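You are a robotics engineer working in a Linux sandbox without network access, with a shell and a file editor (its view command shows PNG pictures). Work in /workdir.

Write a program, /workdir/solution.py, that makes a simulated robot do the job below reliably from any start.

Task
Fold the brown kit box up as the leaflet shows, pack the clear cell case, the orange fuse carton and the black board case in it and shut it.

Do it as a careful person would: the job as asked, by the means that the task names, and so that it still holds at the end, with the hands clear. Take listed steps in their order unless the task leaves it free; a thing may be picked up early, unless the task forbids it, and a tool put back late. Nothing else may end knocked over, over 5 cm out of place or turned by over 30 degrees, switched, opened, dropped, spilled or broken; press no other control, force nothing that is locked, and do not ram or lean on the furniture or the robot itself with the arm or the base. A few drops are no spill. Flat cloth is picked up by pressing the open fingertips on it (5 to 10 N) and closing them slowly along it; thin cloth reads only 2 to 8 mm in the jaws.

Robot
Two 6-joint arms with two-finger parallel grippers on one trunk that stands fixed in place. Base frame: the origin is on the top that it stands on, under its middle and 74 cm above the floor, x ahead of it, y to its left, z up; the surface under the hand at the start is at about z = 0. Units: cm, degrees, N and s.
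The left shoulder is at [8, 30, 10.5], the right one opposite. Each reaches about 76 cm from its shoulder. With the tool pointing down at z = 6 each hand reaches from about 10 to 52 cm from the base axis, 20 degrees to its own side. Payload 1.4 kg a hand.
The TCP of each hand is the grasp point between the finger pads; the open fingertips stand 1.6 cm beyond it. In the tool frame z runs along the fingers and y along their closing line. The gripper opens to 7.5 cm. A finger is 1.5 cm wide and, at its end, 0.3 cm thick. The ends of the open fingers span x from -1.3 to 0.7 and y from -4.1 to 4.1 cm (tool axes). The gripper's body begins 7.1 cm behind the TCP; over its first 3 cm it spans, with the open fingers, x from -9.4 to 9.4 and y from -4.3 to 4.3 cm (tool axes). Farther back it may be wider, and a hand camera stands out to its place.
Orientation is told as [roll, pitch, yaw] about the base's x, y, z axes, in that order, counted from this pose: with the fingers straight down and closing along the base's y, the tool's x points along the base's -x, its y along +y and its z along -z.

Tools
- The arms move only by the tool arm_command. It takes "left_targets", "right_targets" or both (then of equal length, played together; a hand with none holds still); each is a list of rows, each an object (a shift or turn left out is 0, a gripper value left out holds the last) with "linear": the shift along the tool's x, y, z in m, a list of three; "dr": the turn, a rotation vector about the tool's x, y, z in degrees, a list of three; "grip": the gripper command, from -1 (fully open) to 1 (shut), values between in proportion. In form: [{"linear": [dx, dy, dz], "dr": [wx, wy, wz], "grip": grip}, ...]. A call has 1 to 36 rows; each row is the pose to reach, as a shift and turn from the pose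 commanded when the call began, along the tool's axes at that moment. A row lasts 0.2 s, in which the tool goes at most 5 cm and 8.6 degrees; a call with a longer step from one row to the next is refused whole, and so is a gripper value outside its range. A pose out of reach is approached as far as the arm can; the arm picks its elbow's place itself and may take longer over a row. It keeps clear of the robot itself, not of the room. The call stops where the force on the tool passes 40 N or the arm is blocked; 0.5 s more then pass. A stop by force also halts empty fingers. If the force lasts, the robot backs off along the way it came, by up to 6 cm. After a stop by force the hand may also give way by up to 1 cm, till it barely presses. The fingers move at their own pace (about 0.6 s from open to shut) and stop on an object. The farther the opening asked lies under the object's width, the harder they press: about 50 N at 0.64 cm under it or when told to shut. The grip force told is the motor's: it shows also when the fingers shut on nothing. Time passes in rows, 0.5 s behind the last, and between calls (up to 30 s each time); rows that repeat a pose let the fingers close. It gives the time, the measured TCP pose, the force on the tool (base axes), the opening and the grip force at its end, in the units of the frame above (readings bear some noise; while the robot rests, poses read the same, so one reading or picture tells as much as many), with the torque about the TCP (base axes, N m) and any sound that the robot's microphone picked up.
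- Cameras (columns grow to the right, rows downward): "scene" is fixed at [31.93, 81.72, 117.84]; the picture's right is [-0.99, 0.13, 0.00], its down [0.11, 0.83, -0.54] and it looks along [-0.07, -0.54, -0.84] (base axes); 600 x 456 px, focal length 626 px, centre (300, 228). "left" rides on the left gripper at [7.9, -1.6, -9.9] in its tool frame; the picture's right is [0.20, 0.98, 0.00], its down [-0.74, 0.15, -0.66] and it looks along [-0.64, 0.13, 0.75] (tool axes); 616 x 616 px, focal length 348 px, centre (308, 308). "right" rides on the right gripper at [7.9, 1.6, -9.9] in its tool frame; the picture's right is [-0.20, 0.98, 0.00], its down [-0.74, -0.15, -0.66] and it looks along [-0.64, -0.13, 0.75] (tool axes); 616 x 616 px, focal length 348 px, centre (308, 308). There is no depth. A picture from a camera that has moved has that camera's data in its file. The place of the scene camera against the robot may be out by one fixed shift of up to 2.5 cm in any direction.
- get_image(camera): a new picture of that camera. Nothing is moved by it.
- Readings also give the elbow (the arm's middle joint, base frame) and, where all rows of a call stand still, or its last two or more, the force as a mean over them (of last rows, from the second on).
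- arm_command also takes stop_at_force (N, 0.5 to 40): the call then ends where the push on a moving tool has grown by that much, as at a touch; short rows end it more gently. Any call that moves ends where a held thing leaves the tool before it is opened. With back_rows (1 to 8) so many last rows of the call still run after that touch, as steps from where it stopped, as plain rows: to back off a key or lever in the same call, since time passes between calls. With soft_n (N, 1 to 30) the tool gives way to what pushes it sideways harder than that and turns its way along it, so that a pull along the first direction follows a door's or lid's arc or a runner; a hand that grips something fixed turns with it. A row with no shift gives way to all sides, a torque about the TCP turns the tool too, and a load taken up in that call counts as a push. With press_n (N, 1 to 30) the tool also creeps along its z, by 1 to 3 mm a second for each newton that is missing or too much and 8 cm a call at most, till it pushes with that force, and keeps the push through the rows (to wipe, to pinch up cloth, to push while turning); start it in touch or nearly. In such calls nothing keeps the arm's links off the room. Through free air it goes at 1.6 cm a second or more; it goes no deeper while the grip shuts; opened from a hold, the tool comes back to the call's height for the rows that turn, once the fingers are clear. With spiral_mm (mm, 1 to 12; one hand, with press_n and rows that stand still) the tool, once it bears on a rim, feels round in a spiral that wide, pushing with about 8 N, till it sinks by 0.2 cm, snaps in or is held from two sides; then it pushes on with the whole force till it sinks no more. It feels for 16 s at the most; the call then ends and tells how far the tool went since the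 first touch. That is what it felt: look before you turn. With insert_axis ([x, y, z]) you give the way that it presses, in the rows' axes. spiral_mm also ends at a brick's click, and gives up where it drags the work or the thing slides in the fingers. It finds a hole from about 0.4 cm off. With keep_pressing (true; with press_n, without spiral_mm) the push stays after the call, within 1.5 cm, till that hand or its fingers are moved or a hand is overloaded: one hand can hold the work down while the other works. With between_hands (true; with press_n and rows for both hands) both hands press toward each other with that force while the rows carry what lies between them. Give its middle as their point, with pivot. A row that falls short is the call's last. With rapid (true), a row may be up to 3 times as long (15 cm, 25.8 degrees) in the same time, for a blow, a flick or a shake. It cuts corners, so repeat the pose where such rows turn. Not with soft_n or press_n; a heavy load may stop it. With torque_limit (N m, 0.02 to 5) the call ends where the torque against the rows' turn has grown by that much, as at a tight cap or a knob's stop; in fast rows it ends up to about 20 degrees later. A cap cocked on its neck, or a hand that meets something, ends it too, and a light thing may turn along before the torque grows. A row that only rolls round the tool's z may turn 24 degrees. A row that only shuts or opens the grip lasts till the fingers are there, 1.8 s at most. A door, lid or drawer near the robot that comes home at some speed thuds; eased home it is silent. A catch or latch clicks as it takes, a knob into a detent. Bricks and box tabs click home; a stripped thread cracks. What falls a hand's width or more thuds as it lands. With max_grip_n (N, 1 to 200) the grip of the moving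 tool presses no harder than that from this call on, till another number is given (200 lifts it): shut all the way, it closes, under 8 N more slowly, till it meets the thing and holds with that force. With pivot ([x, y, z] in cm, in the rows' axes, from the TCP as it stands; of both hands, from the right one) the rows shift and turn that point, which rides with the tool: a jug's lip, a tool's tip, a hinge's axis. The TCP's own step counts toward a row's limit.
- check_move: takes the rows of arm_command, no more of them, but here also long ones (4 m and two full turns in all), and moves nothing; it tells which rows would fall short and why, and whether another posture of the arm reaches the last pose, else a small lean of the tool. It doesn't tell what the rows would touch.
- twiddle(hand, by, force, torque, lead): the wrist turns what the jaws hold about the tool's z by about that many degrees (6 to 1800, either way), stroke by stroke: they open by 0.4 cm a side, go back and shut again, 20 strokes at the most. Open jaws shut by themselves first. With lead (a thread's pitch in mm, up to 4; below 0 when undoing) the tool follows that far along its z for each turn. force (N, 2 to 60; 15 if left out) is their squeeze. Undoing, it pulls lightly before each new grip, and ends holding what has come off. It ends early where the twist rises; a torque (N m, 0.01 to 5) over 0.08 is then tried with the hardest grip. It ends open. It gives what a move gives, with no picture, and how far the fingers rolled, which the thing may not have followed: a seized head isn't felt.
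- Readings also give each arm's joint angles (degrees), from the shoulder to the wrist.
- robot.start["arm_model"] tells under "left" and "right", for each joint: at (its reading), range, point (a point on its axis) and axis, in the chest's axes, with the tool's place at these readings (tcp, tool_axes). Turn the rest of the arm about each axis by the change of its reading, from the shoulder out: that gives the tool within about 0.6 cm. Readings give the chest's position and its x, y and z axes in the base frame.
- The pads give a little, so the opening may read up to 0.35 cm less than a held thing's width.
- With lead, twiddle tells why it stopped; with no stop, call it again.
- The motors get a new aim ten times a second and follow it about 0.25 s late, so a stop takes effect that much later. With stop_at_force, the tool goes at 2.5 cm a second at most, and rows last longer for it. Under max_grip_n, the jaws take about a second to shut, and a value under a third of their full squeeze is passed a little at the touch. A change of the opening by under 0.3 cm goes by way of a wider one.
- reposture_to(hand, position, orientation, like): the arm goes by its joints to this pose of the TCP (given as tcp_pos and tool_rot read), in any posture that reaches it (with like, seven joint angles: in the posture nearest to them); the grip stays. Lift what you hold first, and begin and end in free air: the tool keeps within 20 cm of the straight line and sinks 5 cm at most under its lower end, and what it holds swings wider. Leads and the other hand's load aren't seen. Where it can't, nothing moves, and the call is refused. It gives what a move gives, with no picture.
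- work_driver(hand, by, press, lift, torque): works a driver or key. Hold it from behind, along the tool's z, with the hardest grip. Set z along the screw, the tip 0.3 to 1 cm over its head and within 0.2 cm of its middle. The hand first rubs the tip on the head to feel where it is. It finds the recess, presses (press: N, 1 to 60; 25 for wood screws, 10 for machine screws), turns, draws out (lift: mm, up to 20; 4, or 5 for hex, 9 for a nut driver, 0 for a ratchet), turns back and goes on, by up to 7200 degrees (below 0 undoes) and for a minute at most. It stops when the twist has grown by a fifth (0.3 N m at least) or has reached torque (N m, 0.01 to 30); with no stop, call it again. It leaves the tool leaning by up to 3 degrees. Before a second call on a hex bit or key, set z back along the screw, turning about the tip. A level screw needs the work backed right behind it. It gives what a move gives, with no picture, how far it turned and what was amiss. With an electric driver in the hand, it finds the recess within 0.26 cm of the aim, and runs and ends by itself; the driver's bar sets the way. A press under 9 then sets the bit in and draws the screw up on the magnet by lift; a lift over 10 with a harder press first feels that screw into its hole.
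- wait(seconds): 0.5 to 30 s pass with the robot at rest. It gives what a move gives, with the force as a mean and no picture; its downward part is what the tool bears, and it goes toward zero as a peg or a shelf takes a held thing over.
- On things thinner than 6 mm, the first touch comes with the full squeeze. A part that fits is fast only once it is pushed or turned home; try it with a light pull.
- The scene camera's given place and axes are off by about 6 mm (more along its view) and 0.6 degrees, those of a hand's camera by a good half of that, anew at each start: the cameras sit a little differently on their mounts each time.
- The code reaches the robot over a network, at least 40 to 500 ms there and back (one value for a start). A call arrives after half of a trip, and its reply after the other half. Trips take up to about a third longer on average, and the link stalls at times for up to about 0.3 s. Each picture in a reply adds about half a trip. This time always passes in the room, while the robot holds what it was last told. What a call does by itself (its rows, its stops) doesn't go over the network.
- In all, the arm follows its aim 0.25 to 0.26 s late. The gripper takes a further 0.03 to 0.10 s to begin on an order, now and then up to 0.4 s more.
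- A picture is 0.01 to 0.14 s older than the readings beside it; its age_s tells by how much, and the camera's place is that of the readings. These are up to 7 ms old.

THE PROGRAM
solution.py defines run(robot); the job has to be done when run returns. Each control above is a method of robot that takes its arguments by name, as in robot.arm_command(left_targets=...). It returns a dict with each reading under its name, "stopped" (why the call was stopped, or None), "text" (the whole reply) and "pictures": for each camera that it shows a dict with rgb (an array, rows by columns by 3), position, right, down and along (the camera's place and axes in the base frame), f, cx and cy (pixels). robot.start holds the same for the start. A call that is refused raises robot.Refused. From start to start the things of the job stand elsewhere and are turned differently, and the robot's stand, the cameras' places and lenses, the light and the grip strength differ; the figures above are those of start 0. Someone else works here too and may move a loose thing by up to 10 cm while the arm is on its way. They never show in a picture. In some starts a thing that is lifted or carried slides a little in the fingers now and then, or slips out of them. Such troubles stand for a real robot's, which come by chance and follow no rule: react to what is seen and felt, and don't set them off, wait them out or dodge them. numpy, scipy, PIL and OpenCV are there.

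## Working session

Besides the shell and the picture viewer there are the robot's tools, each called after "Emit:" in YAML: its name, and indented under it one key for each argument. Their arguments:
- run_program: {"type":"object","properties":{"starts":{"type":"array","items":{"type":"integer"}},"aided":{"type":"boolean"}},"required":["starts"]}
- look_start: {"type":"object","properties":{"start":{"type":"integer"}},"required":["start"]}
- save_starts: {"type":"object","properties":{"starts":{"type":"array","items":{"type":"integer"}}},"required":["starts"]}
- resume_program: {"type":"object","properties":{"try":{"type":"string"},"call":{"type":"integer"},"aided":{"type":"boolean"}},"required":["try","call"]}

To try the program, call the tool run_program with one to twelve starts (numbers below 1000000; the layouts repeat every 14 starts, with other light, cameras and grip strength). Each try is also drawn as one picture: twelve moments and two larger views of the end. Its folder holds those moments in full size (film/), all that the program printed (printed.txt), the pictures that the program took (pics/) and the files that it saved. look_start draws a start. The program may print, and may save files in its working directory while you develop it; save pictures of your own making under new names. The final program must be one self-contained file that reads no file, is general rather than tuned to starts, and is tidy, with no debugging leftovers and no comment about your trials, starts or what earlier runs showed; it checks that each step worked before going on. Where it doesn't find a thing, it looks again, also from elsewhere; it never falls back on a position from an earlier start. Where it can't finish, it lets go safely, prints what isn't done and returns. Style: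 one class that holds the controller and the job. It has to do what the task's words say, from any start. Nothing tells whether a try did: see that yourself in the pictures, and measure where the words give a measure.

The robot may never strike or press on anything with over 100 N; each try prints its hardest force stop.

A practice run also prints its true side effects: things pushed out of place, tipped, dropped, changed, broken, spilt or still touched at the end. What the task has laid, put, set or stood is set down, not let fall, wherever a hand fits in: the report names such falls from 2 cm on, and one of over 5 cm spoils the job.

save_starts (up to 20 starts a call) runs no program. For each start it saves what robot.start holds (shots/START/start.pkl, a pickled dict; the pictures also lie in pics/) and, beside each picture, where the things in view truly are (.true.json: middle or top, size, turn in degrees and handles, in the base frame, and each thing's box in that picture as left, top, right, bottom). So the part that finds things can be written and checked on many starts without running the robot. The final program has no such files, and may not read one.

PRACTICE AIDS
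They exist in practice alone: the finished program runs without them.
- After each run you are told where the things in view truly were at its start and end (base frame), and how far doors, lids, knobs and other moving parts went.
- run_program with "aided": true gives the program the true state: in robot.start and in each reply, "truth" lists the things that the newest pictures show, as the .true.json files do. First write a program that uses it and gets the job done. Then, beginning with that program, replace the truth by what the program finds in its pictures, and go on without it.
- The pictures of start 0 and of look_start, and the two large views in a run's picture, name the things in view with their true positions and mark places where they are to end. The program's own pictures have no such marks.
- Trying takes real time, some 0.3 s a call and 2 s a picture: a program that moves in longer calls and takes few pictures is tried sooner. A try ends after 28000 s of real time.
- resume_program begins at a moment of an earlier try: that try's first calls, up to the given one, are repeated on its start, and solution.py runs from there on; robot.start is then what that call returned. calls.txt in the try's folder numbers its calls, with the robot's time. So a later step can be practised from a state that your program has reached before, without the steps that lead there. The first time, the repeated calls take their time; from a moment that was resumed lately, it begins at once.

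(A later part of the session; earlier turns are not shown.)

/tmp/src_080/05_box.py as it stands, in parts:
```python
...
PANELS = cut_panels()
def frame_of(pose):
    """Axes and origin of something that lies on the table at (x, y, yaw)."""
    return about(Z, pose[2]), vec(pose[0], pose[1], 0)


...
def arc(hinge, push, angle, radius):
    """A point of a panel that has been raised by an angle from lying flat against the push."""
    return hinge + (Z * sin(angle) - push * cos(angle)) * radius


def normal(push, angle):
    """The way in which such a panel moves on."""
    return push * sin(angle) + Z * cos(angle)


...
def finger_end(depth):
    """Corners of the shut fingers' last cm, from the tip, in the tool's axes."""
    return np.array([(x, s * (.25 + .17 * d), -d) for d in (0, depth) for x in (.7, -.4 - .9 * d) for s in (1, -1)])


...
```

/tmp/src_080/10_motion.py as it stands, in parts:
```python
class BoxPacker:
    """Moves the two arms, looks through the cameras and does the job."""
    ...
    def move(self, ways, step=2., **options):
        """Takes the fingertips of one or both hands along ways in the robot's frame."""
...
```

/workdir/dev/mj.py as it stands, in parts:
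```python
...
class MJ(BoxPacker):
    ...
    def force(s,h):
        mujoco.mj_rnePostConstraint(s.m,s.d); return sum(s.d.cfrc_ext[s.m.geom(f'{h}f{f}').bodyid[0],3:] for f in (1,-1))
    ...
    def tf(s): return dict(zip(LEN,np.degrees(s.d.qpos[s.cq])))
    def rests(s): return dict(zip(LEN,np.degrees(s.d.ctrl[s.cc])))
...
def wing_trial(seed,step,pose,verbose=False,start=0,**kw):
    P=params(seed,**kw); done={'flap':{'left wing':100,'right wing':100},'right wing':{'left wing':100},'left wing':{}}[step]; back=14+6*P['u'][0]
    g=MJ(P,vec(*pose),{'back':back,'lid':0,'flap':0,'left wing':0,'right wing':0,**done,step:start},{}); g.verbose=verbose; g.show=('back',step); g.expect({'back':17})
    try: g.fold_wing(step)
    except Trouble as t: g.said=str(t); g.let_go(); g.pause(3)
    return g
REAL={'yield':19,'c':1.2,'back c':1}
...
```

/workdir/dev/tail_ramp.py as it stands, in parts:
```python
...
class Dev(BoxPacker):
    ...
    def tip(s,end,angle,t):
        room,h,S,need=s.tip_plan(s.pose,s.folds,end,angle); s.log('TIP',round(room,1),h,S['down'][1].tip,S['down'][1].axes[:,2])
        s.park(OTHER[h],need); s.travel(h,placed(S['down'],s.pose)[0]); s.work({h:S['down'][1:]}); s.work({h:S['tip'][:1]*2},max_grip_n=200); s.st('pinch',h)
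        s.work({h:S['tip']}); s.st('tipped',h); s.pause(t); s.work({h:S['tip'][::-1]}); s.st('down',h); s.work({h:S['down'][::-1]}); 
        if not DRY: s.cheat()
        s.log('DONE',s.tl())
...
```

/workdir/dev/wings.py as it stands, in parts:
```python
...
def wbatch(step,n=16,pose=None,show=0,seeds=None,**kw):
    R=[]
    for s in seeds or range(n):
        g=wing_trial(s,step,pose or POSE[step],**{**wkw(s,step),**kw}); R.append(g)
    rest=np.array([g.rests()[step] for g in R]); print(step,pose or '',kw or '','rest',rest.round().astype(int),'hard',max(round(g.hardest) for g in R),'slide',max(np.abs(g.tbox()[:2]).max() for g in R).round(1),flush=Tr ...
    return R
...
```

```bash
cd /workdir; cat dev/wings.py; grep -n "^def pushing" -A16 src/05_box.py; grep -n "^def slanted" -A8 src/05_box.py; grep -n "^def finger_end" -A8 src/*.py; sed -n 528,545p runs/080_start123/calls.txt | cut -c1-260
```

```text
exec(open('/workdir/dev/load.py').read()); exec(open('/workdir/dev/mj.py').read())
def seq(g,n,keys=('t',)): return [int(re.search(n+r'=(-?\d+)',l)[1]) for l in g.notes if any(k in l for k in keys)]
POSE={'left wing':(16,9,23),'right wing':(23.3,30,-50),'flap':(22,16,-105)}
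def wkw(seed,step):
    r=np.random.default_rng(seed+77); y=r.uniform(13,45); return {'yield':y,'c':np.interp(y,(13,70),(1.15,1.5)),'flap c':r.uniform(.65,.95),'mu':r.uniform(.55,1.2)}
def wbatch(step,n=16,pose=None,show=0,seeds=None,**kw):
    R=[]
    for s in seeds or range(n):
        g=wing_trial(s,step,pose or POSE[step],**{**wkw(s,step),**kw}); R.append(g)
    rest=np.array([g.rests()[step] for g in R]); print(step,pose or '',kw or '','rest',rest.round().astype(int),'hard',max(round(g.hardest) for g in R),'slide',max(np.abs(g.tbox()[:2]).max() for g in R).round(1),flush=True)
    return R
W0=dict(W) if 'W' in globals() else {}
def var(step='right wing',n=20,err=1.6,kw={},**k):
    W.update(W0); W.update(k); MJ.plans={}; print(k,end=' '); return wbatch(step,n,err=err,**kw)
284:def pushing(end, push, angle, axes, overlap, force=0 * Z):
285-    """The shut fingers against the outer face of a raised panel, reaching over its end by overlap."""
286-    outside = -normal(push, angle)
287-    depth = overlap if axes[:, 2] @ outside > -.1 else 0.
288-    return touching(end + .15 * outside - (overlap - depth) * arc(0, push, angle, 1), push, axes, depth, force)
289-
290-
291-def ramp_ways(hinge, push, raised, wing, roll, sway):
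292-    """Sets the fingers as a ramp under a wing or the flap of the raised lid, and sweeps it over once the lid is flat."""
293-    angle, leans, overlaps = (152, (44, 25, 16), (1.6, 1.15, .85)) if wing else (100, (40, 28, -8), (1.7, 1.6, 1.6))
294-
295-    def at(a, newtons=0., shift=0 * Z):
296-        axes = slanted(push, np.interp(a, (38, 60, 105), leans), roll, sway)
297-        way = pushing(arc(hinge, push, a, 3.04), push, a, axes, np.interp(a, (45, 85, 130), overlaps),
298-                      newtons * normal(push, max(a, np.interp(a, (38, 78), (48, 78)))))
299-        sunk = max(.3 - (way.tip + finger_end(1) @ axes.T)[:, 2].min(), 0) * (a < 90)
300-        return way._replace(tip=way.tip + shift + sunk * Z)
272:def slanted(push, lean, roll, sway=0.):
273-    """Axes of a tool whose wrist trails a push by lean and stands to one side of it by sway."""
274-    return about(push, sway) @ leaning(np.degrees(np.arctan2(-push[1], -push[0])), lean, roll)
275-
276-
277-def touching(point, push, axes, depth, force):
278-    """The shut fingers, at some depth from their tip, against a point."""
279-    along = axes[:, 2]
280-    facing = unit(push - along * (push @ along))
src/05_box.py:174:def finger_end(depth):
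src/05_box.py-175-    """Corners of the shut fingers' last cm, from the tip, in the tool's axes."""
src/05_box.py-176-    return np.array([(x, s * (.25 + .17 * d), -d) for d in (0, depth) for x in (.7, -.4 - .9 * d) for s in (1, -1)])
src/05_box.py-177-
src/05_box.py-178-
src/05_box.py-179-def finger_room(rows, points):
src/05_box.py-180-    """Least gap between the wedges of the fingers, at each of some ways (stacked), and some points."""
src/05_box.py-181-    x, y, z = np.moveaxis((points - rows.tip[:, None]) @ rows.axes, -1, 0)
src/05_box.py-182-    y = np.abs(y) - rows.width[:, None] / 2
528 956.6 s arm_command
529 958.4 s arm_command
530 961.3 s arm_command
531 962.3 s arm_command
532 963.1 s arm_command
533 963.9 s arm_command
534 964.7 s arm_command
535 965.5 s arm_command
536 966.2 s arm_command
537 967.0 s arm_command
538 968.0 s arm_command
539 969.0 s arm_command
540 970.0 s arm_command
541 971.0 s arm_command
542 971.9 s arm_command
543 973.1 s arm_command
544 973.9 s arm_command
545 981.5 s wait
```

```bash
cd /workdir; cat dev/mj.py; sed -n 277,284p src/05_box.py
```

```text
# own MuJoCo model of the two arms and the box's back half, for trying recipes offline
import mujoco, sys, linecache
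def S_(v): return ' '.join(f'{x:.6g}' for x in np.ravel(v))
def quat(R): return np.roll(Rotation.from_matrix(R).as_quat(),1)
LEN={'back':17.9,'lid':17.4,'flap':16.3,'left wing':10.6,'right wing':10.6,'left back ear':3.4,'right back ear':3.4}
FIXED={'left side':89,'right side':89,'front':89,'rim':84,'inner':96}
Q0=np.array([0,0,90,90,90,0.]); DEAD=np.radians([.28,.75,.45,.6,.55,.5]); PLAY=np.radians([.22,0,0,.55,.55,.5])
def build(P):
    assets=[]; acts=[]; eq=[]; body=''
    def mesh(n,V): assets.append(f'<mesh name="{n}" vertex="{S_(V/100)}"/>'); return n
    for h in HANDS:
        p,R=links(h,Q0); piv,ax=joint_lines(h,p,R); s=f'<body pos="{S_(P["off"][h]/100)}">'
        for j in range(6):
            s+=f'<body gravcomp="1"><inertial pos="{S_(piv[j]/100)}" mass="{.5 if j<3 else .15}" diaginertia=".001 .001 .001"/><joint name="{h}{j}" pos="{S_(piv[j]/100)}" axis="{S_(ax[j])}" damping="{STIFFNESS[j]*.08}" armature="{.05 if j<3 else .004}" frictionloss="{STIFFNESS[j]*DEAD[j]*P["jf"]}" solreffriction=".005 1" solimpfriction=".99 .999 .001"/>'
            acts.append(f'<position name="{h}{j}" joint="{h}{j}" kp="{STIFFNESS[j]}"/>')
            if PLAY[j]: s+=f'<joint name="{h}p{j}" pos="{S_(piv[j]/100)}" axis="{S_(ax[j])}" damping="{STIFFNESS[j]*.08}" armature=".004" stiffness="{STIFFNESS[j]*2.5}" range="{-PLAY[j]} {PLAY[j]}" solreflimit=".005 1"/>'
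        s+=f'<body name="{h}tool" pos="{S_((p[5]+R[5]@TIP)/100)}" quat="{S_(quat(R[5]))}">'
        for f in (1,-1):
            V=np.array([(x,f*y,-d) for d in (0,5.5) for x in (.7,-.4-.9*d) for y in (0,.25+.17*d)])
            s+=f'<body gravcomp="1"><joint name="{h}f{f}" type="slide" axis="0 {f} 0" damping="40" armature=".3" range="0 .0375"/><geom name="{h}f{f}" type="mesh" mesh="{mesh(h+str(f),V)}" mass=".03" friction="{P["mu"]}" priority="1" contype="2" conaffinity="1"/></body>'
        eq.append(f'<joint joint1="{h}f1" joint2="{h}f-1" solref=".005 1" solimp=".99 .999 .001"/>'); acts.append(f'<position name="{h}g" joint="{h}f1" kp="30000" forcerange="-60 60"/>')
        body+=s+'</body>'*8
    fr=panel_frames((0,0,0),FIXED)
    def geom(n,R=np.eye(3),t=0*Z):
        o=PANELS[n].outline; V=np.vstack([o+.15*Z,o-.15*Z])@R.T+t
        if len(o)==4 and n!='flap' or n=='inner':
            lo,hi=o.min(0),o.max(0); lo[0]+=.3*(n=='inner'); return f'<geom name="{n}" type="box" size="{S_((hi-lo+.3*Z)/200)}" pos="{S_((R@(hi+lo)/2+t)/100)}" quat="{S_(quat(R))}" density="{P["rho"]}"/>'
        return f'<geom name="{n}" type="mesh" mesh="{mesh(n,V)}" density="{P["rho"]}"/>'
    def hinged(n,kids='',R=np.eye(3),t=0*Z):
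        p=PANELS[n]; M=LEN[n]*P['c']/100*P.get(n+' c',1)
        acts.append(f'<position name="{n}" joint="{n}" kp="{M/np.radians(P["yield"])}" forcerange="{-M} {M}"/>')
        return f'<body pos="{S_(t/100)}" quat="{S_(quat(R))}"><joint name="{n}" pos="{S_(p.hinge/100)}" axis="{S_(np.cross(p.outward,Z))}" damping="{M*.04}" armature="3e-5" range="-1.5 3.0" stiffness="{M*P["hard"]}"/>{geom(n)}{kids}</body>'
    b='<body name="box"><freejoint name="box"/>'+geom('floor')+''.join(geom(n,*fr[n]) for n in FIXED)
    for h in HANDS: b+=hinged(h+' back ear','',*fr[h+' side'])
    if P.get('packed'):
        for n,it in ITEMS.items(): b+=f'<geom type="box" size="{S_(it.size/200)}" pos="{S_(vec(0,it.slot,.3+it.size[2]/2)/100)}" mass=".05"/>'
    b+=hinged('back',hinged('lid',hinged('flap')+hinged('left wing')+hinged('right wing')))+'</body>'
    return mujoco.MjModel.from_xml_string(f'''<mujoco><compiler angle="radian"/><option timestep=".002" cone="elliptic" impratio="20" integrator="implicitfast" noslip_iterations="4"><flag filterparent="enable"/></option>
<default><geom solref=".005 1" solimp=".98 .998 .0005" friction="{P["muc"]}"/></default><asset>{"".join(assets)}</asset>
<worldbody><geom type="plane" size="1 1 .1" friction="{P["mut"]}" priority="1"/>{body}{b}</worldbody>
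<contact>{"".join(f'<pair geom1="{h} back ear" geom2="{g}" friction="{P["muc"]} {P["muc"]} 0 0 0" solref=".005 1" solimp=".98 .998 .0005"/>' for h in HANDS for g in ())}</contact><equality>{"".join(eq)}</equality><actuator>{"".join(acts)}</actuator></mujoco>''')
def params(seed,**kw):
    r=np.random.default_rng(seed); e=kw.pop('err',1)
    P=dict(off={h:r.normal(size=3)*vec(.22,.22,.18)*e for h in HANDS},mu=r.uniform(.45,1.),muc=r.uniform(.4,.5),mut=r.uniform(.35,.5),c=r.uniform(1.05,1.3),jf=r.uniform(.8,1.2),rho=185,hard=.05,
           box=r.normal(size=3)*vec(.12,.12,.7)*e,trip=r.uniform(.1,.7),u=r.random(4)); P['yield']=13; P.update(kw); return P
class MJ(BoxPacker):
    plans={}; verbose=False
    def __init__(s,P,pose,folds,rests):
        super().__init__(FAKE); s.P=P; s.m=build(P); s.d=mujoco.MjData(s.m); s.state[:60]=0; s.pose=pose; s.readings=dict(s.readings,stopped=None,text=''); s.hardest=0; s.notes=[]
        s.expect({**FIXED,'left back ear':90,'right back ear':90,'left front ear':90,'right front ear':90,**folds}); m,d=s.m,s.d
        s.qa={h:[m.joint(f'{h}{j}').qposadr[0] for j in range(6)] for h in HANDS}; s.ca={h:[m.actuator(f'{h}{j}').id for j in range(7) if j<6]+[m.actuator(h+'g').id] for h in HANDS}
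        s.cq=[m.joint(n).qposadr[0] for n in LEN]; s.cc=[m.actuator(n).id for n in LEN]; s.cj=[m.joint(n).id for n in LEN]
        d.qpos[s.cq]=d.ctrl[s.cc]=m.qpos_spring[s.cq]=np.radians([{'left back ear':90,'right back ear':90,**folds,**rests}.get(n,0) for n in LEN])
        tp=pose+P['box']; d.joint('box').qpos=np.r_[tp[:2]/100,0,quat(about(Z,tp[2]))]; s.target={}
        for h in HANDS: s.jump(h,PARKED,0.)
        s.tick(10)
    def jump(s,h,q,w):
        s.sent[h]=s.wanted[h]=q; s.aim[h]=s.way_at(h,q,w); s.target[h]=np.r_[np.radians(q-Q0),w/200]; s.d.ctrl[s.ca[h]]=s.target[h]; s.d.qpos[s.qa[h]]=s.target[h][:6]; s.trailing[h]=np.zeros(6)
        for f in (1,-1): s.d.joint(f'{h}f{f}').qpos=w/200
    def tick(s,n):
        d=s.d
        for _ in range(n):
            for h in HANDS:
                c=d.ctrl[s.ca[h]]; step=(s.target[h]-c)*.2; step[6]=np.clip(s.target[h][6]-c[6],-.0008,.0008); d.ctrl[s.ca[h]]=c+step
            q,r=d.qpos[s.cq],d.ctrl[s.cc]; r=r+(np.abs(q-r)>np.radians(13))*(.6*q-r)*.02/3.3*(np.sign(q-r)==np.sign(.6*q-r)); d.ctrl[s.cc]=s.m.qpos_spring[s.cq]=r
            mujoco.mj_step(s.m,d,10)
        for h in HANDS: s.readings[h+'_gripper_width']=200*d.joint(h+'f1').qpos[0]
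    def read_angles(s,h): return np.degrees(s.d.qpos[s.qa[h]])+Q0 if hasattr(s,'qa') else PARKED
    def send(s,paths,**o):
        paths={h:s.rows_for(h,p) for h,p in paths.items()}
        for k in range(max(map(len,paths.values()))):
            for half in (.5,1):
                for h,p in paths.items():
                    r=p[min(k,len(p)-1)]; s.target[h]=s.target[h]+(np.r_[np.radians(r[:6]-Q0),r[6]/200]-s.target[h])*half
                s.tick(5)
            s.hardest=max(s.hardest,*(np.linalg.norm(s.force(h)) for h in HANDS))
        s.sent.update({h:p[-1,:6] for h,p in paths.items()}); s.tick(25); s.tick(int(s.P['trip']*50))
    def force(s,h):
        mujoco.mj_rnePostConstraint(s.m,s.d); return sum(s.d.cfrc_ext[s.m.geom(f'{h}f{f}').bodyid[0],3:] for f in (1,-1))
    def pause(s,t): s.tick(int(50*t))
    def travel(s,h,w): s.jump(h,s.angles(h,w.tip,w.axes)[0],w.width); s.aim[h]=eased(w); s.tick(s.slow)
    slow=10
    def park(s,h,needed=None):
        s.jump(h,PARKED,0.); s.tick(s.slow)
    def confirm_box(s,h): pass
    def inspect_again(s,*a): pass
    def bring(s,step,options,plan_at):
        key=(step,tuple(s.pose.round()),s.P.get('pick'))
        if key not in s.plans: s.state[:54]=PLANERR; s.plans[key]=plan_at(s.pose,[o for o in options if s.P.get('pick',lambda o:True)(o)]); s.state[:54]=0
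        return s.plans[key]
    def options(s,step): return [] if (step,tuple(s.pose.round()),s.P.get('pick')) in s.plans else super().options(step)
    def finish(s,step,hand,*a,**k): s.said=(a,k); s.rise(OTHER[hand],6.5); s.rise(hand,12); s.pause(2)
    def tf(s): return dict(zip(LEN,np.degrees(s.d.qpos[s.cq])))
    def rests(s): return dict(zip(LEN,np.degrees(s.d.ctrl[s.cc])))
    def tbox(s):
        q=s.d.joint('box').qpos; R,t=frame_of(s.pose); T=Rotation.from_quat(np.roll(q[3:],-1)).as_matrix(); p=q[:3]*100+T@(6.4*X)-t
        return np.r_[(R.T@p)[:2]-(6.4,0),wrap(np.degrees(np.arctan2(T[1,0],T[0,0]))-s.pose[2])]
    def st(s,tag,*hands):
        R,t=frame_of(s.pose); o=[]
        for h in hands: w=s.here(h); o.append(f"{h[0]} {R.T@(w.tip-t)} e{R.T@(w.tip-s.aim[h].tip)} F{(R.T@s.force(h)).round(0)} w{w.width:.1f}")
        F=s.tf(); line=' '.join([f't{s.d.time:.0f}',tag,*o,'|',*[f'{short(n)}={F[n]:.0f}' for n in s.show],f'box{s.tbox()}']); line=re.sub(r'\[ ','[',re.sub(' +',' ',line)); s.notes.append(line)
        if s.verbose: print(line)
    show=('back','lid','flap')
    def tag(s):
        f=sys._getframe(2); return '+'.join(re.findall(r"stages\['(.*?)'\]",linecache.getline(f.f_code.co_filename,f.f_lineno))) or f.f_code.co_name
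    def work(s,ways,*a,**k): tag=s.tag(); super().work(ways,*a,**k); s.st(tag,*ways)
    def follow(s,h,*a,**k): tag=s.tag(); r=super().follow(h,*a,**k); s.st(tag+f' f{np.linalg.norm(s.aim[h].force):.0f}',h); return r
FAKE=Fake(0); PLANERR=ckpt('077_start5',20).state[:54].copy(); np.set_printoptions(precision=1)
def shut_trial(seed,pose=(21,13.7,-160),rest=None,verbose=False,start=(47,0),**kw):
    r=np.random.default_rng(seed+999); y=r.uniform(13,70); kw={'yield':y,'c':np.interp(y,(13,70),(1.15,1.7)),'flap c':r.uniform(.5,1),'back c':r.uniform(.5,1),'mu':r.uniform(.55,1.3),**kw}
    P=params(seed,packed=1,**kw); rest=rest or 48+26*P['u'][0]
    g=MJ(P,vec(*pose),{'back':start[0],'lid':start[1],'flap':65,'left wing':100,'right wing':100},{'flap':rest,'left wing':96+7*P['u'][1],'right wing':96+7*P['u'][2]}); g.verbose=verbose; g.rest0=rest
    try: g.shut_lid('shut')
    except Trouble as t: g.said=str(t); g.let_go(); g.pause(3)
    return g
def wing_trial(seed,step,pose,verbose=False,start=0,**kw):
    P=params(seed,**kw); done={'flap':{'left wing':100,'right wing':100},'right wing':{'left wing':100},'left wing':{}}[step]; back=14+6*P['u'][0]
    g=MJ(P,vec(*pose),{'back':back,'lid':0,'flap':0,'left wing':0,'right wing':0,**done,step:start},{}); g.verbose=verbose; g.show=('back',step); g.expect({'back':17})
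    try: g.fold_wing(step)
    except Trouble as t: g.said=str(t); g.let_go(); g.pause(3)
    return g
REAL={'yield':19,'c':1.2,'back c':1}
def reopen_trial(seed,pose,start=(52,54),rest=60,**kw):
    r=np.random.default_rng(seed+999); P=params(seed,packed=1,**{**REAL,'yield':r.uniform(16,24),'mu':r.uniform(.55,1.3),'flap c':r.uniform(.5,1),**kw})
    g=MJ(P,vec(*pose),{'back':start[0],'lid':start[1],'flap':65,'left wing':100,'right wing':100},{'flap':rest,'left wing':96+7*P['u'][1],'right wing':96+7*P['u'][2]})
    g.reopen_lid('reopen'); return g
def touching(point, push, axes, depth, force):
    """The shut fingers, at some depth from their tip, against a point."""
    along = axes[:, 2]
    facing = unit(push - along * (push @ along))
    return Way(point + depth * along - facing * (finger_end(depth)[4:] @ axes.T @ facing).max(), axes, 0., force)


def pushing(end, push, angle, axes, overlap, force=0 * Z):
```

```bash
cd /workdir; cat > /tmp/w1.py <<'E'
exec(open('/workdir/dev/wings.py').read())
import time
def trace(seed,step='right wing',pose=(21.7,20.8,-40),start=0,**kw):
    old=MJ.move
    def mv(s,ways,*a,**k):
        BoxPacker.move(s,ways,*a,**k)
        if sys._getframe(1).f_code.co_name=='follow':
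            h=list(ways)[0]; R,t=frame_of(s.pose); tip=R.T@(s.d.body(h+'tool').xpos*100-t); A=R.T@s.d.body(h+'tool').xmat.reshape(3,3)
            hinge=R.T@(s.d.joint(step).xanchor*100-t); a=s.tf()[step]; push=-PANELS[step].outward
            C=tip+finger_end(1)[:4]@A.T-hinge; r=C@arc(0,push,a,1); n=C@normal(push,a)
            aim=R.T@(s.aim[h].tip-t)
            print(f'  a={a:.0f} rest={s.rests()[step]:.0f} f={np.linalg.norm(s.aim[h].force):.1f} F{(R.T@s.force(h)).round(0)} aim{aim[1:]} tip{tip[1:]} hinge{hinge[1:]} r={r[n.argmax()]:.1f} n={n.max():.1f} lean{np.degrees(np.arccos(-A[2,2])):.0f}')
    MJ.move=mv
    g=wing_trial(seed,step,pose,verbose=True,start=start,**kw); del MJ.move
    return g
if __name__=='__main__':
    trace(0,**REAL,err=0,mu=1.)
    t=time.time()
    for c in (1.2,1.6):
      for mu in (.6,1.,1.4):
        wbatch('right wing',8,(21.7,20.8,-40),**{**REAL,'c':c},mu=mu,err=1.3)
    print(time.time()-t)
E
OMP_NUM_THREADS=1 python3 /tmp/w1.py
```

```text
t2 take l [17.2 2.3 5.3] e[0. 0. 0.1] F[0. 0. 0.] w0.0 | back=13 RW=-0 box[-0. 0. -0.]
t3 take r [18.3 -13.3 6. ] e[0. -0. 0.] F[0. 0. 0.] w0.0 | back=13 RW=-0 box[-0. 0. -0.]
t6 under r [18.3 -10.6 1.1] e[0. -0.1 -0. ] F[0. -0. -0.] w-0.0 | back=14 RW=0 box[-0.1 0.2 1. ]
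t8 down r [18.3 -10.4 0.6] e[0. 0.1 0.1] F[0. 0. 0.] w-0.0 | back=13 RW=-0 box[-0.2 0.3 1.2]
t10 fold_wing l [18.1 2.4 2.3] e[-0. 0.1 0.2] F[-0. 0. 0.] w-0.0 | back=13 RW=1 box[-0.2 0.3 1. ]
t14 fold_wing l [18.5 2.1 0.3] e[0.2 -0.2 -0. ] F[0. 4. 24.] w0.0 | back=13 RW=22 box[-0.3 0.3 0.7]
  a=22 rest=9 f=4.5 F[ 1. -8.  0.] aim[-10.5   0.5] tip[-10.8   0.2] hinge[-8.3  0.1] r=2.2 n=-0.7 lean43
  a=22 rest=9 f=5.0 F[ 1. -9.  1.] aim[-10.5   0.5] tip[-10.8   0.2] hinge[-8.3  0.1] r=2.2 n=-0.7 lean43
  a=22 rest=9 f=5.5 F[  1. -10.   1.] aim[-10.5   0.5] tip[-10.8   0.2] hinge[-8.3  0.1] r=2.2 n=-0.7 lean43
  a=36 rest=12 f=6.1 F[ 1. -9.  1.] aim[-10.4   0.6] tip[-10.5   0.8] hinge[-8.3  0.1] r=2.1 n=-0.5 lean39
  a=64 rest=20 f=6.3 F[ 0. -5. -2.] aim[-10.3   0.8] tip[-9.5  1.8] hinge[-8.3  0.1] r=2.0 n=-0.1 lean36
  a=68 rest=26 f=5.7 F[-0. -4. -2.] aim[-10.2   1. ] tip[-9.4  1.9] hinge[-8.3  0.1] r=2.0 n=-0.1 lean31
  a=67 rest=31 f=5.1 F[ 0. -4. -2.] aim[-10.1   1.3] tip[-9.6  1.8] hinge[-8.3  0.1] r=2.0 n=-0.2 lean26
  a=74 rest=35 f=4.8 F[-0. -4. -1.] aim[-9.5  1.7] tip[-9.3  2. ] hinge[-8.4  0.1] r=2.1 n=-0.2 lean23
  a=91 rest=41 f=7.8 F[-0. -6. -1.] aim[-9.1  2. ] tip[-8.7  2.1] hinge[-8.4  0.1] r=2.1 n=-0.1 lean20
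  a=102 rest=48 f=7.7 F[-0. -6.  1.] aim[-8.6  2.1] tip[-8.3  2.1] hinge[-8.4  0.1] r=2.1 n=-0.1 lean17
  a=115 rest=54 f=7.9 F[ 0. -6.  3.] aim[-8.  2.] tip[-7.9  2. ] hinge[-8.4  0.1] r=2.1 n=-0.1 lean16
  a=131 rest=62 f=8.4 F[ 0. -5.  5.] aim[-7.5  1.7] tip[-7.4  1.7] hinge[-8.4  0.1] r=2.1 n=-0.1 lean16
  a=136 rest=68 f=9.6 F[-0. -5.  4.] aim[-7.5  1.7] tip[-7.2  1.6] hinge[-8.4  0.1] r=2.1 n=-0.1 lean16
  a=159 rest=77 f=10.0 F[-0. -3.  6.] aim[-7.1  1.2] tip[-6.8  1. ] hinge[-8.4  0.1] r=2.1 n=-0.1 lean16
  a=161 rest=83 f=10.5 F[-0. -3.  6.] aim[-7.1  1.2] tip[-6.8  0.9] hinge[-8.4  0.1] r=2.1 n=-0.1 lean16
t33 sweep f11 r [18.5 -6.5 0.9] e[0.2 0.6 -0.3] F[-0. -3. 6.] w-0.0 | back=13 RW=161 box[-0.3 0.2 0.2]
t44 back r [18.3 -10.5 6.6] e[-0. -0. -0.2] F[0. 0. 0.] w-0.0 | back=13 RW=96 box[-0.3 0.2 0. ]
right wing (21.7, 20.8, -40) {'yield': 19, 'c': 1.2, 'back c': 1, 'mu': 0.6, 'err': 1.3} rest [ 93  94  92  99  95  98  12 101] hard 28 slide 0.4
right wing (21.7, 20.8, -40) {'yield': 19, 'c': 1.2, 'back c': 1, 'mu': 1.0, 'err': 1.3} rest [ 93  94  91  99  94  98  88 101] hard 29 slide 0.5
right wing (21.7, 20.8, -40) {'yield': 19, 'c': 1.2, 'back c': 1, 'mu': 1.4, 'err': 1.3} rest [ 92  93  91  99  94  98  87 101] hard 29 slide 0.5
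right wing (21.7, 20.8, -40) {'yield': 19, 'c': 1.6, 'back c': 1, 'mu': 0.6, 'err': 1.3} rest [94 94 92 98 95 98 88 54] hard 30 slide 0.4
right wing (21.7, 20.8, -40) {'yield': 19, 'c': 1.6, 'back c': 1, 'mu': 1.0, 'err': 1.3} rest [94 94 92 98 95 98 88 54] hard 30 slide 0.5
right wing (21.7, 20.8, -40) {'yield': 19, 'c': 1.6, 'back c': 1, 'mu': 1.4, 'err': 1.3} rest [94 94 92 99 95 98 87 99] hard 30 slide 0.5
104.40740847587585
```

```bash
cd /workdir; cat > /tmp/w2.py <<'E'
exec(open('/tmp/w1.py').read().split("if __name__")[0])
k=int(sys.argv[1])
if k==0:
    trace(7,**{**REAL,'c':1.6},err=1.3,mu=1.)
    for start in (0,48,103): wbatch('right wing',6,(21.7,20.8,-40),**REAL,mu=.3,err=1.,start=start)
else:
    for start in (0,48,103): wbatch('right wing',6,(21.7,20.8,-40),**{**REAL,'c':2.0},mu=.8,err=1.,start=start)
E
export OMP_NUM_THREADS=1; python3 /tmp/w2.py 0 > /tmp/o0 & python3 /tmp/w2.py 1 > /tmp/o1; wait; cat /tmp/o0 /tmp/o1
for k in 112 113 114 115 116 117 118 119 120 121 123 125; do awk '/STEP 14/{f=1} /STEP 16/{f=0} f' runs/080_start$k/log.txt | grep -E "  down |sweep" | sed -E 's/^#([0-9]+) t[0-9]+ +/\1 /' | awk -v k=$k '/down/{d=$0; n=$1; next} {print k, $1-n, d, "==>", $0}' | sed -E 's/ w0.0//g; s/tilt.*z[0-9.]+//g; s/ +/ /g' | cut -c1-200; done
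```

```text
t2 take l [17.2 2.3 5.2] e[0. 0. 0.1] F[0. 0. 0.] w0.0 | back=16 RW=-0 box[0. -0. -0.8]
t3 take r [18.3 -13.3 6. ] e[0. -0. 0.] F[0. 0. 0.] w0.0 | back=16 RW=-0 box[0. -0. -0.8]
t6 under r [18.3 -10.5 1.1] e[0. -0. 0.] F[0. 0. 0.] w0.0 | back=16 RW=-0 box[0. -0. -0.8]
t7 down r [18.3 -10.4 0.5] e[0. 0. 0.] F[0. 0. 0.] w-0.0 | back=16 RW=-0 box[0. -0. -0.8]
t9 fold_wing l [18.1 2.3 2.2] e[-0. 0. 0.1] F[0. 0. 0.] w-0.0 | back=16 RW=1 box[-0. -0. -1.7]
t13 fold_wing l [18.5 2.1 0.4] e[0.2 -0.2 0.1] F[0. 4. 25.] w0.0 | back=16 RW=35 box[-0.1 -0. -1.6]
  a=36 rest=12 f=4.5 F[ 1. -9.  2.] aim[-10.5   0.5] tip[-10.8   0.2] hinge[-9.   0.1] r=1.4 n=-0.8 lean44
  a=36 rest=15 f=4.8 F[  1. -10.   3.] aim[-10.5   0.5] tip[-10.8   0.2] hinge[-9.   0.1] r=1.4 n=-0.8 lean44
  a=36 rest=17 f=5.1 F[  1. -11.   3.] aim[-10.5   0.5] tip[-10.8   0.2] hinge[-9.   0.1] r=1.4 n=-0.8 lean44
  a=38 rest=18 f=5.4 F[-0. -5. -4.] aim[-10.4   0.6] tip[-10.9   0.2] hinge[-9.   0.1] r=1.4 n=-0.9 lean38
  a=38 rest=20 f=5.9 F[ 0. -7. -2.] aim[-10.4   0.6] tip[-10.9   0.2] hinge[-9.   0.1] r=1.4 n=-0.9 lean38
  a=39 rest=21 f=6.4 F[ 0. -9. -0.] aim[-10.4   0.6] tip[-10.9   0.2] hinge[-9.   0.1] r=1.4 n=-0.9 lean38
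  a=64 rest=25 f=6.8 F[-0. -5. -4.] aim[-10.3   0.8] tip[-10.    1.1] hinge[-9.1  0.1] r=1.3 n=-0.2 lean35
  a=67 rest=29 f=6.5 F[-0. -4. -4.] aim[-10.2   1. ] tip[-10.    1.1] hinge[-9.1  0.1] r=1.3 n=-0.3 lean30
  a=70 rest=33 f=6.3 F[-0. -5. -4.] aim[-10.1   1.3] tip[-10.    1.1] hinge[-9.1  0.1] r=1.3 n=-0.3 lean25
  a=77 rest=37 f=6.3 F[-0. -5. -3.] aim[-9.5  1.7] tip[-9.8  1.2] hinge[-9.1  0.1] r=1.3 n=-0.2 lean22
  a=77 rest=40 f=6.6 F[-0. -6. -3.] aim[-9.5  1.7] tip[-9.8  1.2] hinge[-9.1  0.1] r=1.3 n=-0.2 lean22
  a=78 rest=42 f=7.0 F[-0. -5. -4.] aim[-9.5  1.7] tip[-9.8  1.2] hinge[-9.1  0.1] r=1.3 n=-0.2 lean22
  a=83 rest=44 f=10.3 F[-0. -9. -2.] aim[-9.1  2. ] tip[-9.7  1.3] hinge[-9.1  0.1] r=1.3 n=-0.2 lean18
  a=83 rest=46 f=10.9 F[-0. -9. -2.] aim[-9.1  2. ] tip[-9.7  1.3] hinge[-9.1  0.1] r=1.3 n=-0.2 lean18
  a=83 rest=47 f=11.5 F[ -0. -10.  -2.] aim[-9.1  2. ] tip[-9.7  1.3] hinge[-9.1  0.1] r=1.3 n=-0.2 lean18
  a=87 rest=48 f=12.2 F[  0. -13.   2.] aim[-8.6  2.1] tip[-9.6  1.3] hinge[-9.1  0.1] r=1.3 n=-0.2 lean14
  a=87 rest=50 f=13.4 F[  0. -14.   2.] aim[-8.6  2.1] tip[-9.6  1.3] hinge[-9.1  0.1] r=1.3 n=-0.1 lean14
  a=87 rest=50 f=14.7 F[  0. -14.   3.] aim[-8.6  2.1] tip[-9.6  1.3] hinge[-9.1  0.1] r=1.3 n=-0.1 lean14
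  a=88 rest=51 f=15.9 F[  0. -15.   8.] aim[-8.  2.] tip[-9.5  1.3] hinge[-9.1  0.1] r=1.3 n=-0.1 lean13
  a=88 rest=52 f=16.5 F[  0. -15.   9.] aim[-8.  2.] tip[-9.5  1.3] hinge[-9.1  0.1] r=1.3 n=-0.1 lean13
  a=88 rest=52 f=16.5 F[  0. -15.   9.] aim[-8.  2.] tip[-9.5  1.3] hinge[-9.1  0.1] r=1.3 n=-0.1 lean13
  a=89 rest=52 f=16.5 F[-1. -9.  8.] aim[-7.5  1.7] tip[-9.5  1. ] hinge[-9.1  0.1] r=0.9 n=-0.2 lean12
  a=90 rest=53 f=16.5 F[ -0. -13.  12.] aim[-7.5  1.7] tip[-9.5  0.7] hinge[-9.1  0.1] r=0.6 n=-0.2 lean12
  a=90 rest=53 f=16.5 F[ -0. -13.  12.] aim[-7.5  1.7] tip[-9.5  0.6] hinge[-9.1  0.1] r=0.6 n=-0.2 lean12
  a=89 rest=53 f=16.5 F[ -1. -11.  16.] aim[-7.1  1.2] tip[-9.6  0. ] hinge[-9.1  0.1] r=-0.0 n=-0.2 lean11
  a=89 rest=53 f=16.5 F[ -1. -11.  16.] aim[-7.1  1.2] tip[-9.6  0.1] hinge[-9.1  0.1] r=-0.0 n=-0.2 lean11
  a=89 rest=53 f=16.5 F[ -1. -11.  16.] aim[-7.1  1.2] tip[-9.6  0.1] hinge[-9.1  0.1] r=-0.0 n=-0.2 lean11
  a=89 rest=53 f=16.5 F[ -0. -10.  15.] aim[-7.1  1.2] tip[-9.6  0.1] hinge[-9.1  0.1] r=-0.0 n=-0.2 lean11
  a=89 rest=53 f=16.5 F[ -1. -11.  16.] aim[-7.1  1.2] tip[-9.6  0.1] hinge[-9.1  0.1] r=-0.0 n=-0.2 lean11
  a=90 rest=54 f=16.5 F[ -1. -11.  16.] aim[-7.1  1.2] tip[-9.6  0.1] hinge[-9.1  0.1] r=-0.0 n=-0.2 lean11
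t47 sweep f16 r [18.7 -9. 0.3] e[0.4 -2. -0.9] F[-1. -11. 16.] w-0.0 | back=16 RW=90 box[-0.1 -0.1 -1.9]
t58 back r [18.3 -10.6 6.7] e[-0. -0. -0.] F[0. 0. 0.] w0.0 | back=16 RW=54 box[-0.1 -0.1 -2.1]
right wing (21.7, 20.8, -40) {'yield': 19, 'c': 1.2, 'back c': 1, 'mu': 0.3, 'err': 1.0, 'start': 0} rest [94 95 92 97 96  0] hard 26 slide 0.8
right wing (21.7, 20.8, -40) {'yield': 19, 'c': 1.2, 'back c': 1, 'mu': 0.3, 'err': 1.0, 'start': 48} rest [50 51 49 54 96 54] hard 25 slide 0.4
right wing (21.7, 20.8, -40) {'yield': 19, 'c': 1.2, 'back c': 1, 'mu': 0.3, 'err': 1.0, 'start': 103} rest [103 103 103 103 103 103] hard 26 slide 0.4
right wing (21.7, 20.8, -40) {'yield': 19, 'c': 2.0, 'back c': 1, 'mu': 0.8, 'err': 1.0, 'start': 0} rest [95 95 94 53 95 96] hard 29 slide 0.3
right wing (21.7, 20.8, -40) {'yield': 19, 'c': 2.0, 'back c': 1, 'mu': 0.8, 'err': 1.0, 'start': 48} rest [53 95 54 53 96 53] hard 29 slide 0.3
right wing (21.7, 20.8, -40) {'yield': 19, 'c': 2.0, 'back c': 1, 'mu': 0.8, 'err': 1.0, 'start': 103} rest [103 103 103 103 103 103] hard 27 slide 0.4
112 16 568 down l [19.7 11. 0.6] e[ 0.1 -0.1 0. ] F[1. 3. 4.] | ==> 584 sweep f11 l [19.8 6.8 0.8] e[ 0.4 -0.3 -0.4] F[2. 3. 6.] | LW=172 
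112 16 659 down r [ 18.7 -10.8 0.6] e[ 0.1 -0. -0. ] F[-1. 0. 5.] | ==> 675 sweep f3 r [18.5 -6.4 0.9] e[ 0.2 0.7 -0.4] F[-0. -5. -1.] | RW=65 
112 18 698 down r [ 18.7 -10.8 0.6] e[ 0.1 -0.1 0. ] F[-1. 0. 3.] | ==> 716 sweep f8 r [18.4 -6.3 1. ] e[ 0.1 0.8 -0.3] F[-2. -5. 4.] | RW=165 
113 16 566 down l [19.2 11.2 0.6] e[-0.3 -0.1 0. ] F[-4. -0. 2.] | ==> 582 sweep f8 l [19.2 6.4 0.9] e[-0.1 -0.6 -0.4] F[-3. 3. 4.] | LW=169 
113 18 615 down r [ 18. -10.8 0.6] e[-0. 0.1 -0. ] F[-1. -1. 3.] | ==> 633 sweep f3 r [18.3 -6.8 0.9] e[ 0.1 0.3 -0.4] F[ 0. -5. -0.] | RW=50 
113 17 658 down r [ 18. -10.4 0.7] e[-0. 0.2 0.1] F[-1. -1. 3.] | ==> 675 sweep f10 r [18.1 -7.2 0.6] e[-0.2 -0.1 -0.7] F[-1. -9. 5.] | RW=172 
114 18 642 down l [18.3 11.4 0.5] e[-0.3 -0. -0.1] F[-0. 2. 2.] | ==> 660 sweep f6 l [18.2 6.7 0.8] e[-0.1 -0.4 -0.4] F[1. 1. 2.] | LW=48 box[18.3 1. 37. ] 
114 18 682 down l [18.4 11.4 0.5] e[-0.2 -0.1 -0.1] F[1. 3. 3.] | 
114 14 738 down r [ 18.6 -11.5 0.5] e[ 0.1 -0. -0. ] F[-2. 1. 4.] | 
114 17 777 down r [ 18.7 -10.9 0.3] e[ 0.1 -0.2 -0.2] F[ 1. -1. 4.] | ==> 794 sweep f3 r [18. -6.8 0.8] e[-0.3 0.3 -0.5] F[ 0. -4. 1.] | RW=61 
114 17 815 down r [ 18.6 -10.9 0.7] e[ 0. -0. 0.1] F[-1. 1. 3.] | ==> 832 sweep f9 r [18.6 -6.8 0.8] e[ 0.3 0.2 -0.4] F[ 0. -4. 6.] | RW=165 
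115 17 604 down l [18.6 11.2 0.7] e[ 0. -0.1 0.1] F[-0. 1. 3.] | ==> 621 sweep f13 l [18.5 7.1 0.6] e[ 0.2 0. -0.6] F[-2. 6. 9.] | LW=172 
115 18 655 down r [ 18.6 -11. 0.6] e[ 0. -0. 0.] F[ 1. -1. 3.] | ==> 673 sweep f3 r [18.3 -6.9 0.8] e[-0. 0.2 -0.5] F[ 1. -5. -0.] | RW=52 
115 19 695 down r [ 18.5 -10.8 0.5] e[-0. -0.1 -0.1] F[-1. -2. 2.] | ==> 714 sweep f10 r [18.5 -7.3 0.6] e[ 0.2 -0.2 -0.6] F[ 1. -6. 6.] | RW=170 
116 17 492 down l [18.5 11.1 0.7] e[-0. -0.1 0.1] F[1. 0. 3.] | ==> 509 sweep f4 l [18.1 6.6 0.9] e[-0.2 -0.4 -0.3] F[-0. 1. 2.] | LW=65 
116 15 533 down l [18.6 10.7 0.7] e[ 0. -0. 0.1] F[1. 1. 3.] | ==> 548 sweep f10 l [18.3 6.9 0.7] e[-0. -0.2 -0.5] F[2. 5. 8.] | LW=172 
116 23 581 down r [ 19.5 -10.4 0.5] e[-0. 0. -0.1] F[0. 0. 2.] | ==> 604 sweep f15 r [19.6 -7.8 0.4] e[ 0.3 -0.7 -0.8] F[ 1. -13. 12.] | RW=172 
117 19 509 down l [18.5 11.3 0.6] e[-0.1 0. -0. ] F[-0. 2. 2.] | ==> 528 sweep f7 l [18.3 6.6 0.9] e[-0. -0.4 -0.4] F[1. 3. 2.] | LW=44 box[16.7 0.5 27. ] 
117 18 552 down l [18.4 11.5 0.6] e[-0.1 0.1 0. ] F[1. 2. 2.] | 
117 18 607 down r [ 19.5 -11.4 0.6] e[-0. 0. -0.] F[1. 0. 3.] | 
117 18 649 down r [ 19.6 -10.7 0.6] e[ 0.1 0.1 -0. ] F[-0. 0. 2.] | ==> 667 sweep f3 r [19.4 -6.9 0.8] e[ 0.1 0.2 -0.5] F[ 0. -5. 0.] | RW=51 
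117 17 688 down r [ 19. -10.5 0.6] e[-0.1 0.1 0. ] F[ 1. -1. 3.] | ==> 705 sweep f10 r [18.9 -7.1 0.5] e[-0.3 -0. -0.7] F[ -2. -11. 6.] | RW=172 
118 18 538 down l [18.6 11.2 0.6] e[ 0. -0. -0.] F[1. 1. 3.] | ==> 556 sweep f7 l [18.6 6.5 0.9] e[ 0.2 -0.6 -0.3] F[-1. 2. 2.] | LW=49 
118 18 576 down l [18.6 10.8 0.6] e[0. 0. 0.] F[1. 1. 3.] | ==> 594 sweep f13 l [18.6 7.2 0.7] e[ 0.3 0.1 -0.5] F[1. 7. 7.] | LW=172 
118 17 630 down r [ 19. -10.6 0.6] e[ 0. 0. -0.] F[-0. -1. 3.] | box[ 21.8 21.4 -38. ] ==> 647 sweep f10 r [19.1 -7. 0.6] e[-0.2 0.1 -0.7] F[-1. -1. 7.] | RW=170 
119 17 552 down l [18.5 11.2 0.5] e[-0.1 -0.1 -0.1] F[ 1. -0. 3.] | ==> 569 sweep f7 l [18.4 6.5 0.9] e[ 0. -0.5 -0.3] F[1. 2. 6.] | LW=167 
119 18 603 down r [ 18.7 -10.7 0.6] e[ 0.2 -0.1 0. ] F[-1. -0. 2.] | ==> 621 sweep f3 r [18.1 -6.9 0.7] e[-0.2 0.1 -0.6] F[ 1. -5. 1.] | RW=60 
119 16 646 down r [ 18.6 -10.6 0.5] e[ 0. -0.1 -0. ] F[ 0. -0. 3.] | ==> 662 sweep f7 r [18.1 -6.5 0.9] e[-0.2 0.6 -0.4] F[ 0. -2. 4.] | RW=166 
120 17 511 down l [19.5 11.1 0.5] e[-0. -0. -0.1] F[1. 2. 3.] | ==> 528 sweep f6 l [19.3 6.7 1. ] e[ 0. -0.4 -0.3] F[-1. 4. 2.] | LW=50 
120 16 553 down l [19.3 10.5 0.4] e[-0. -0. -0.1] F[-0. 2. 2.] | ==> 569 sweep f12 l [19.4 7.1 0.7] e[ 0.1 0. -0.6] F[3. 3. 9.] | LW=172 
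120 18 604 down r [ 19.6 -10.8 0.5] e[ 0.1 -0. -0.1] F[-0. 1. 2.] | ==> 622 sweep f3 r [19.5 -6.7 0.8] e[ 0.2 0.4 -0.4] F[-0. -6. 0.] | RW=62 
120 18 642 down r [ 19.5 -10.6 0.6] e[-0.1 0.1 -0. ] F[0. 1. 4.] | ==> 660 sweep f10 r [19.5 -7.3 0.6] e[ 0.2 -0.2 -0.6] F[ 1. -8. 6.] | RW=172 
121 18 501 down r [ 18.5 -11.3 0.5] e[-0.1 0. -0.1] F[ 1. -2. 3.] | ==> 519 sweep f5 r [18.4 -6.6 0.9] e[ 0.1 0.5 -0.4] F[ 0. -1. 2.] | RW=48 
121 18 542 down r [ 18.7 -10.8 0.7] e[0.1 0.1 0.1] F[-0. -1. 2.] | ==> 560 sweep f14 r [18.7 -7.3 0.7] e[ 0.4 -0.2 -0.6] F[-1. -9. 10.] | RW=172 
121 19 596 down l [18. 11. 0.6] e[-0.1 0.1 -0. ] F[-1. -0. 3.] | ==> 615 sweep f3 l [18.4 7. 0.7] e[ 0.1 -0. -0.5] F[-0. 5. 1.] | LW=49 
121 19 640 down l [18.3 10.6 0.4] e[ 0. 0.1 -0.1] F[ 2. -0. 3.] | ==> 659 sweep f12 l [18.6 7.5 0.5] e[ 0.3 0.4 -0.8] F[ 1. 7. 10.] | LW=172 
123 16 528 down l [19.2 10.9 0.3] e[-0.1 0. -0.2] F[1. 1. 2.] | ==> 544 sweep f5 l [19.4 6.8 0.8] e[ 0.1 -0.2 -0.5] F[ 1. -2. 2.] | LW=62 
123 15 566 down l [19.1 11.5 0.5] e[-0.2 0. -0. ] F[0. 1. 2.] | 
123 18 618 down r [ 18.5 -10.9 0.6] e[-0.1 -0.1 0. ] F[-1. 1. 5.] | ==> 636 sweep f4 r [18.4 -6.6 0.9] e[ 0.1 0.4 -0.4] F[ 1. -2. 2.] | RW=50 
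123 20 662 down r [ 18.5 -10.7 0.6] e[-0. 0. -0.] F[0. 0. 2.] | ==> 682 sweep f11 r [18.6 -7.2 0.6] e[ 0.3 -0.1 -0.6] F[-0. -8. 7.] | RW=172 
123 15 705 down r [ 18.6 -10.7 0.7] e[0. 0.1 0.1] F[ 1. -1. 2.] | ==> 720 sweep f4 r [18.4 -6.7 0.8] e[ 0. 0.4 -0.4] F[ 1. -6. 0.] | RW=96 
125 16 516 down l [19.6 11.2 0.6] e[ 0. -0.1 0. ] F[-1. 0. 2.] | ==> 532 sweep f12 l [19.5 7.1 0.6] e[ 0.2 -0. -0.6] F[-1. 6. 7.] | LW=172 
125 18 569 down r [ 19.1 -10.9 0.6] e[ 0.1 -0. 0. ] F[-1. -2. 2.] | ==> 587 sweep f4 r [19.3 -6.8 0.7] e[-0. 0.3 -0.5] F[ 0. -3. -1.] | RW=50 
125 17 609 down r [ 19.1 -10.6 0.6] e[ 0.1 0. -0. ] F[ 0. -0. 2.] | ==> 626 sweep f11 r [18.9 -7.1 0.5] e[-0.4 -0. -0.7] F[-1. -3. 5.] | RW=172 
```

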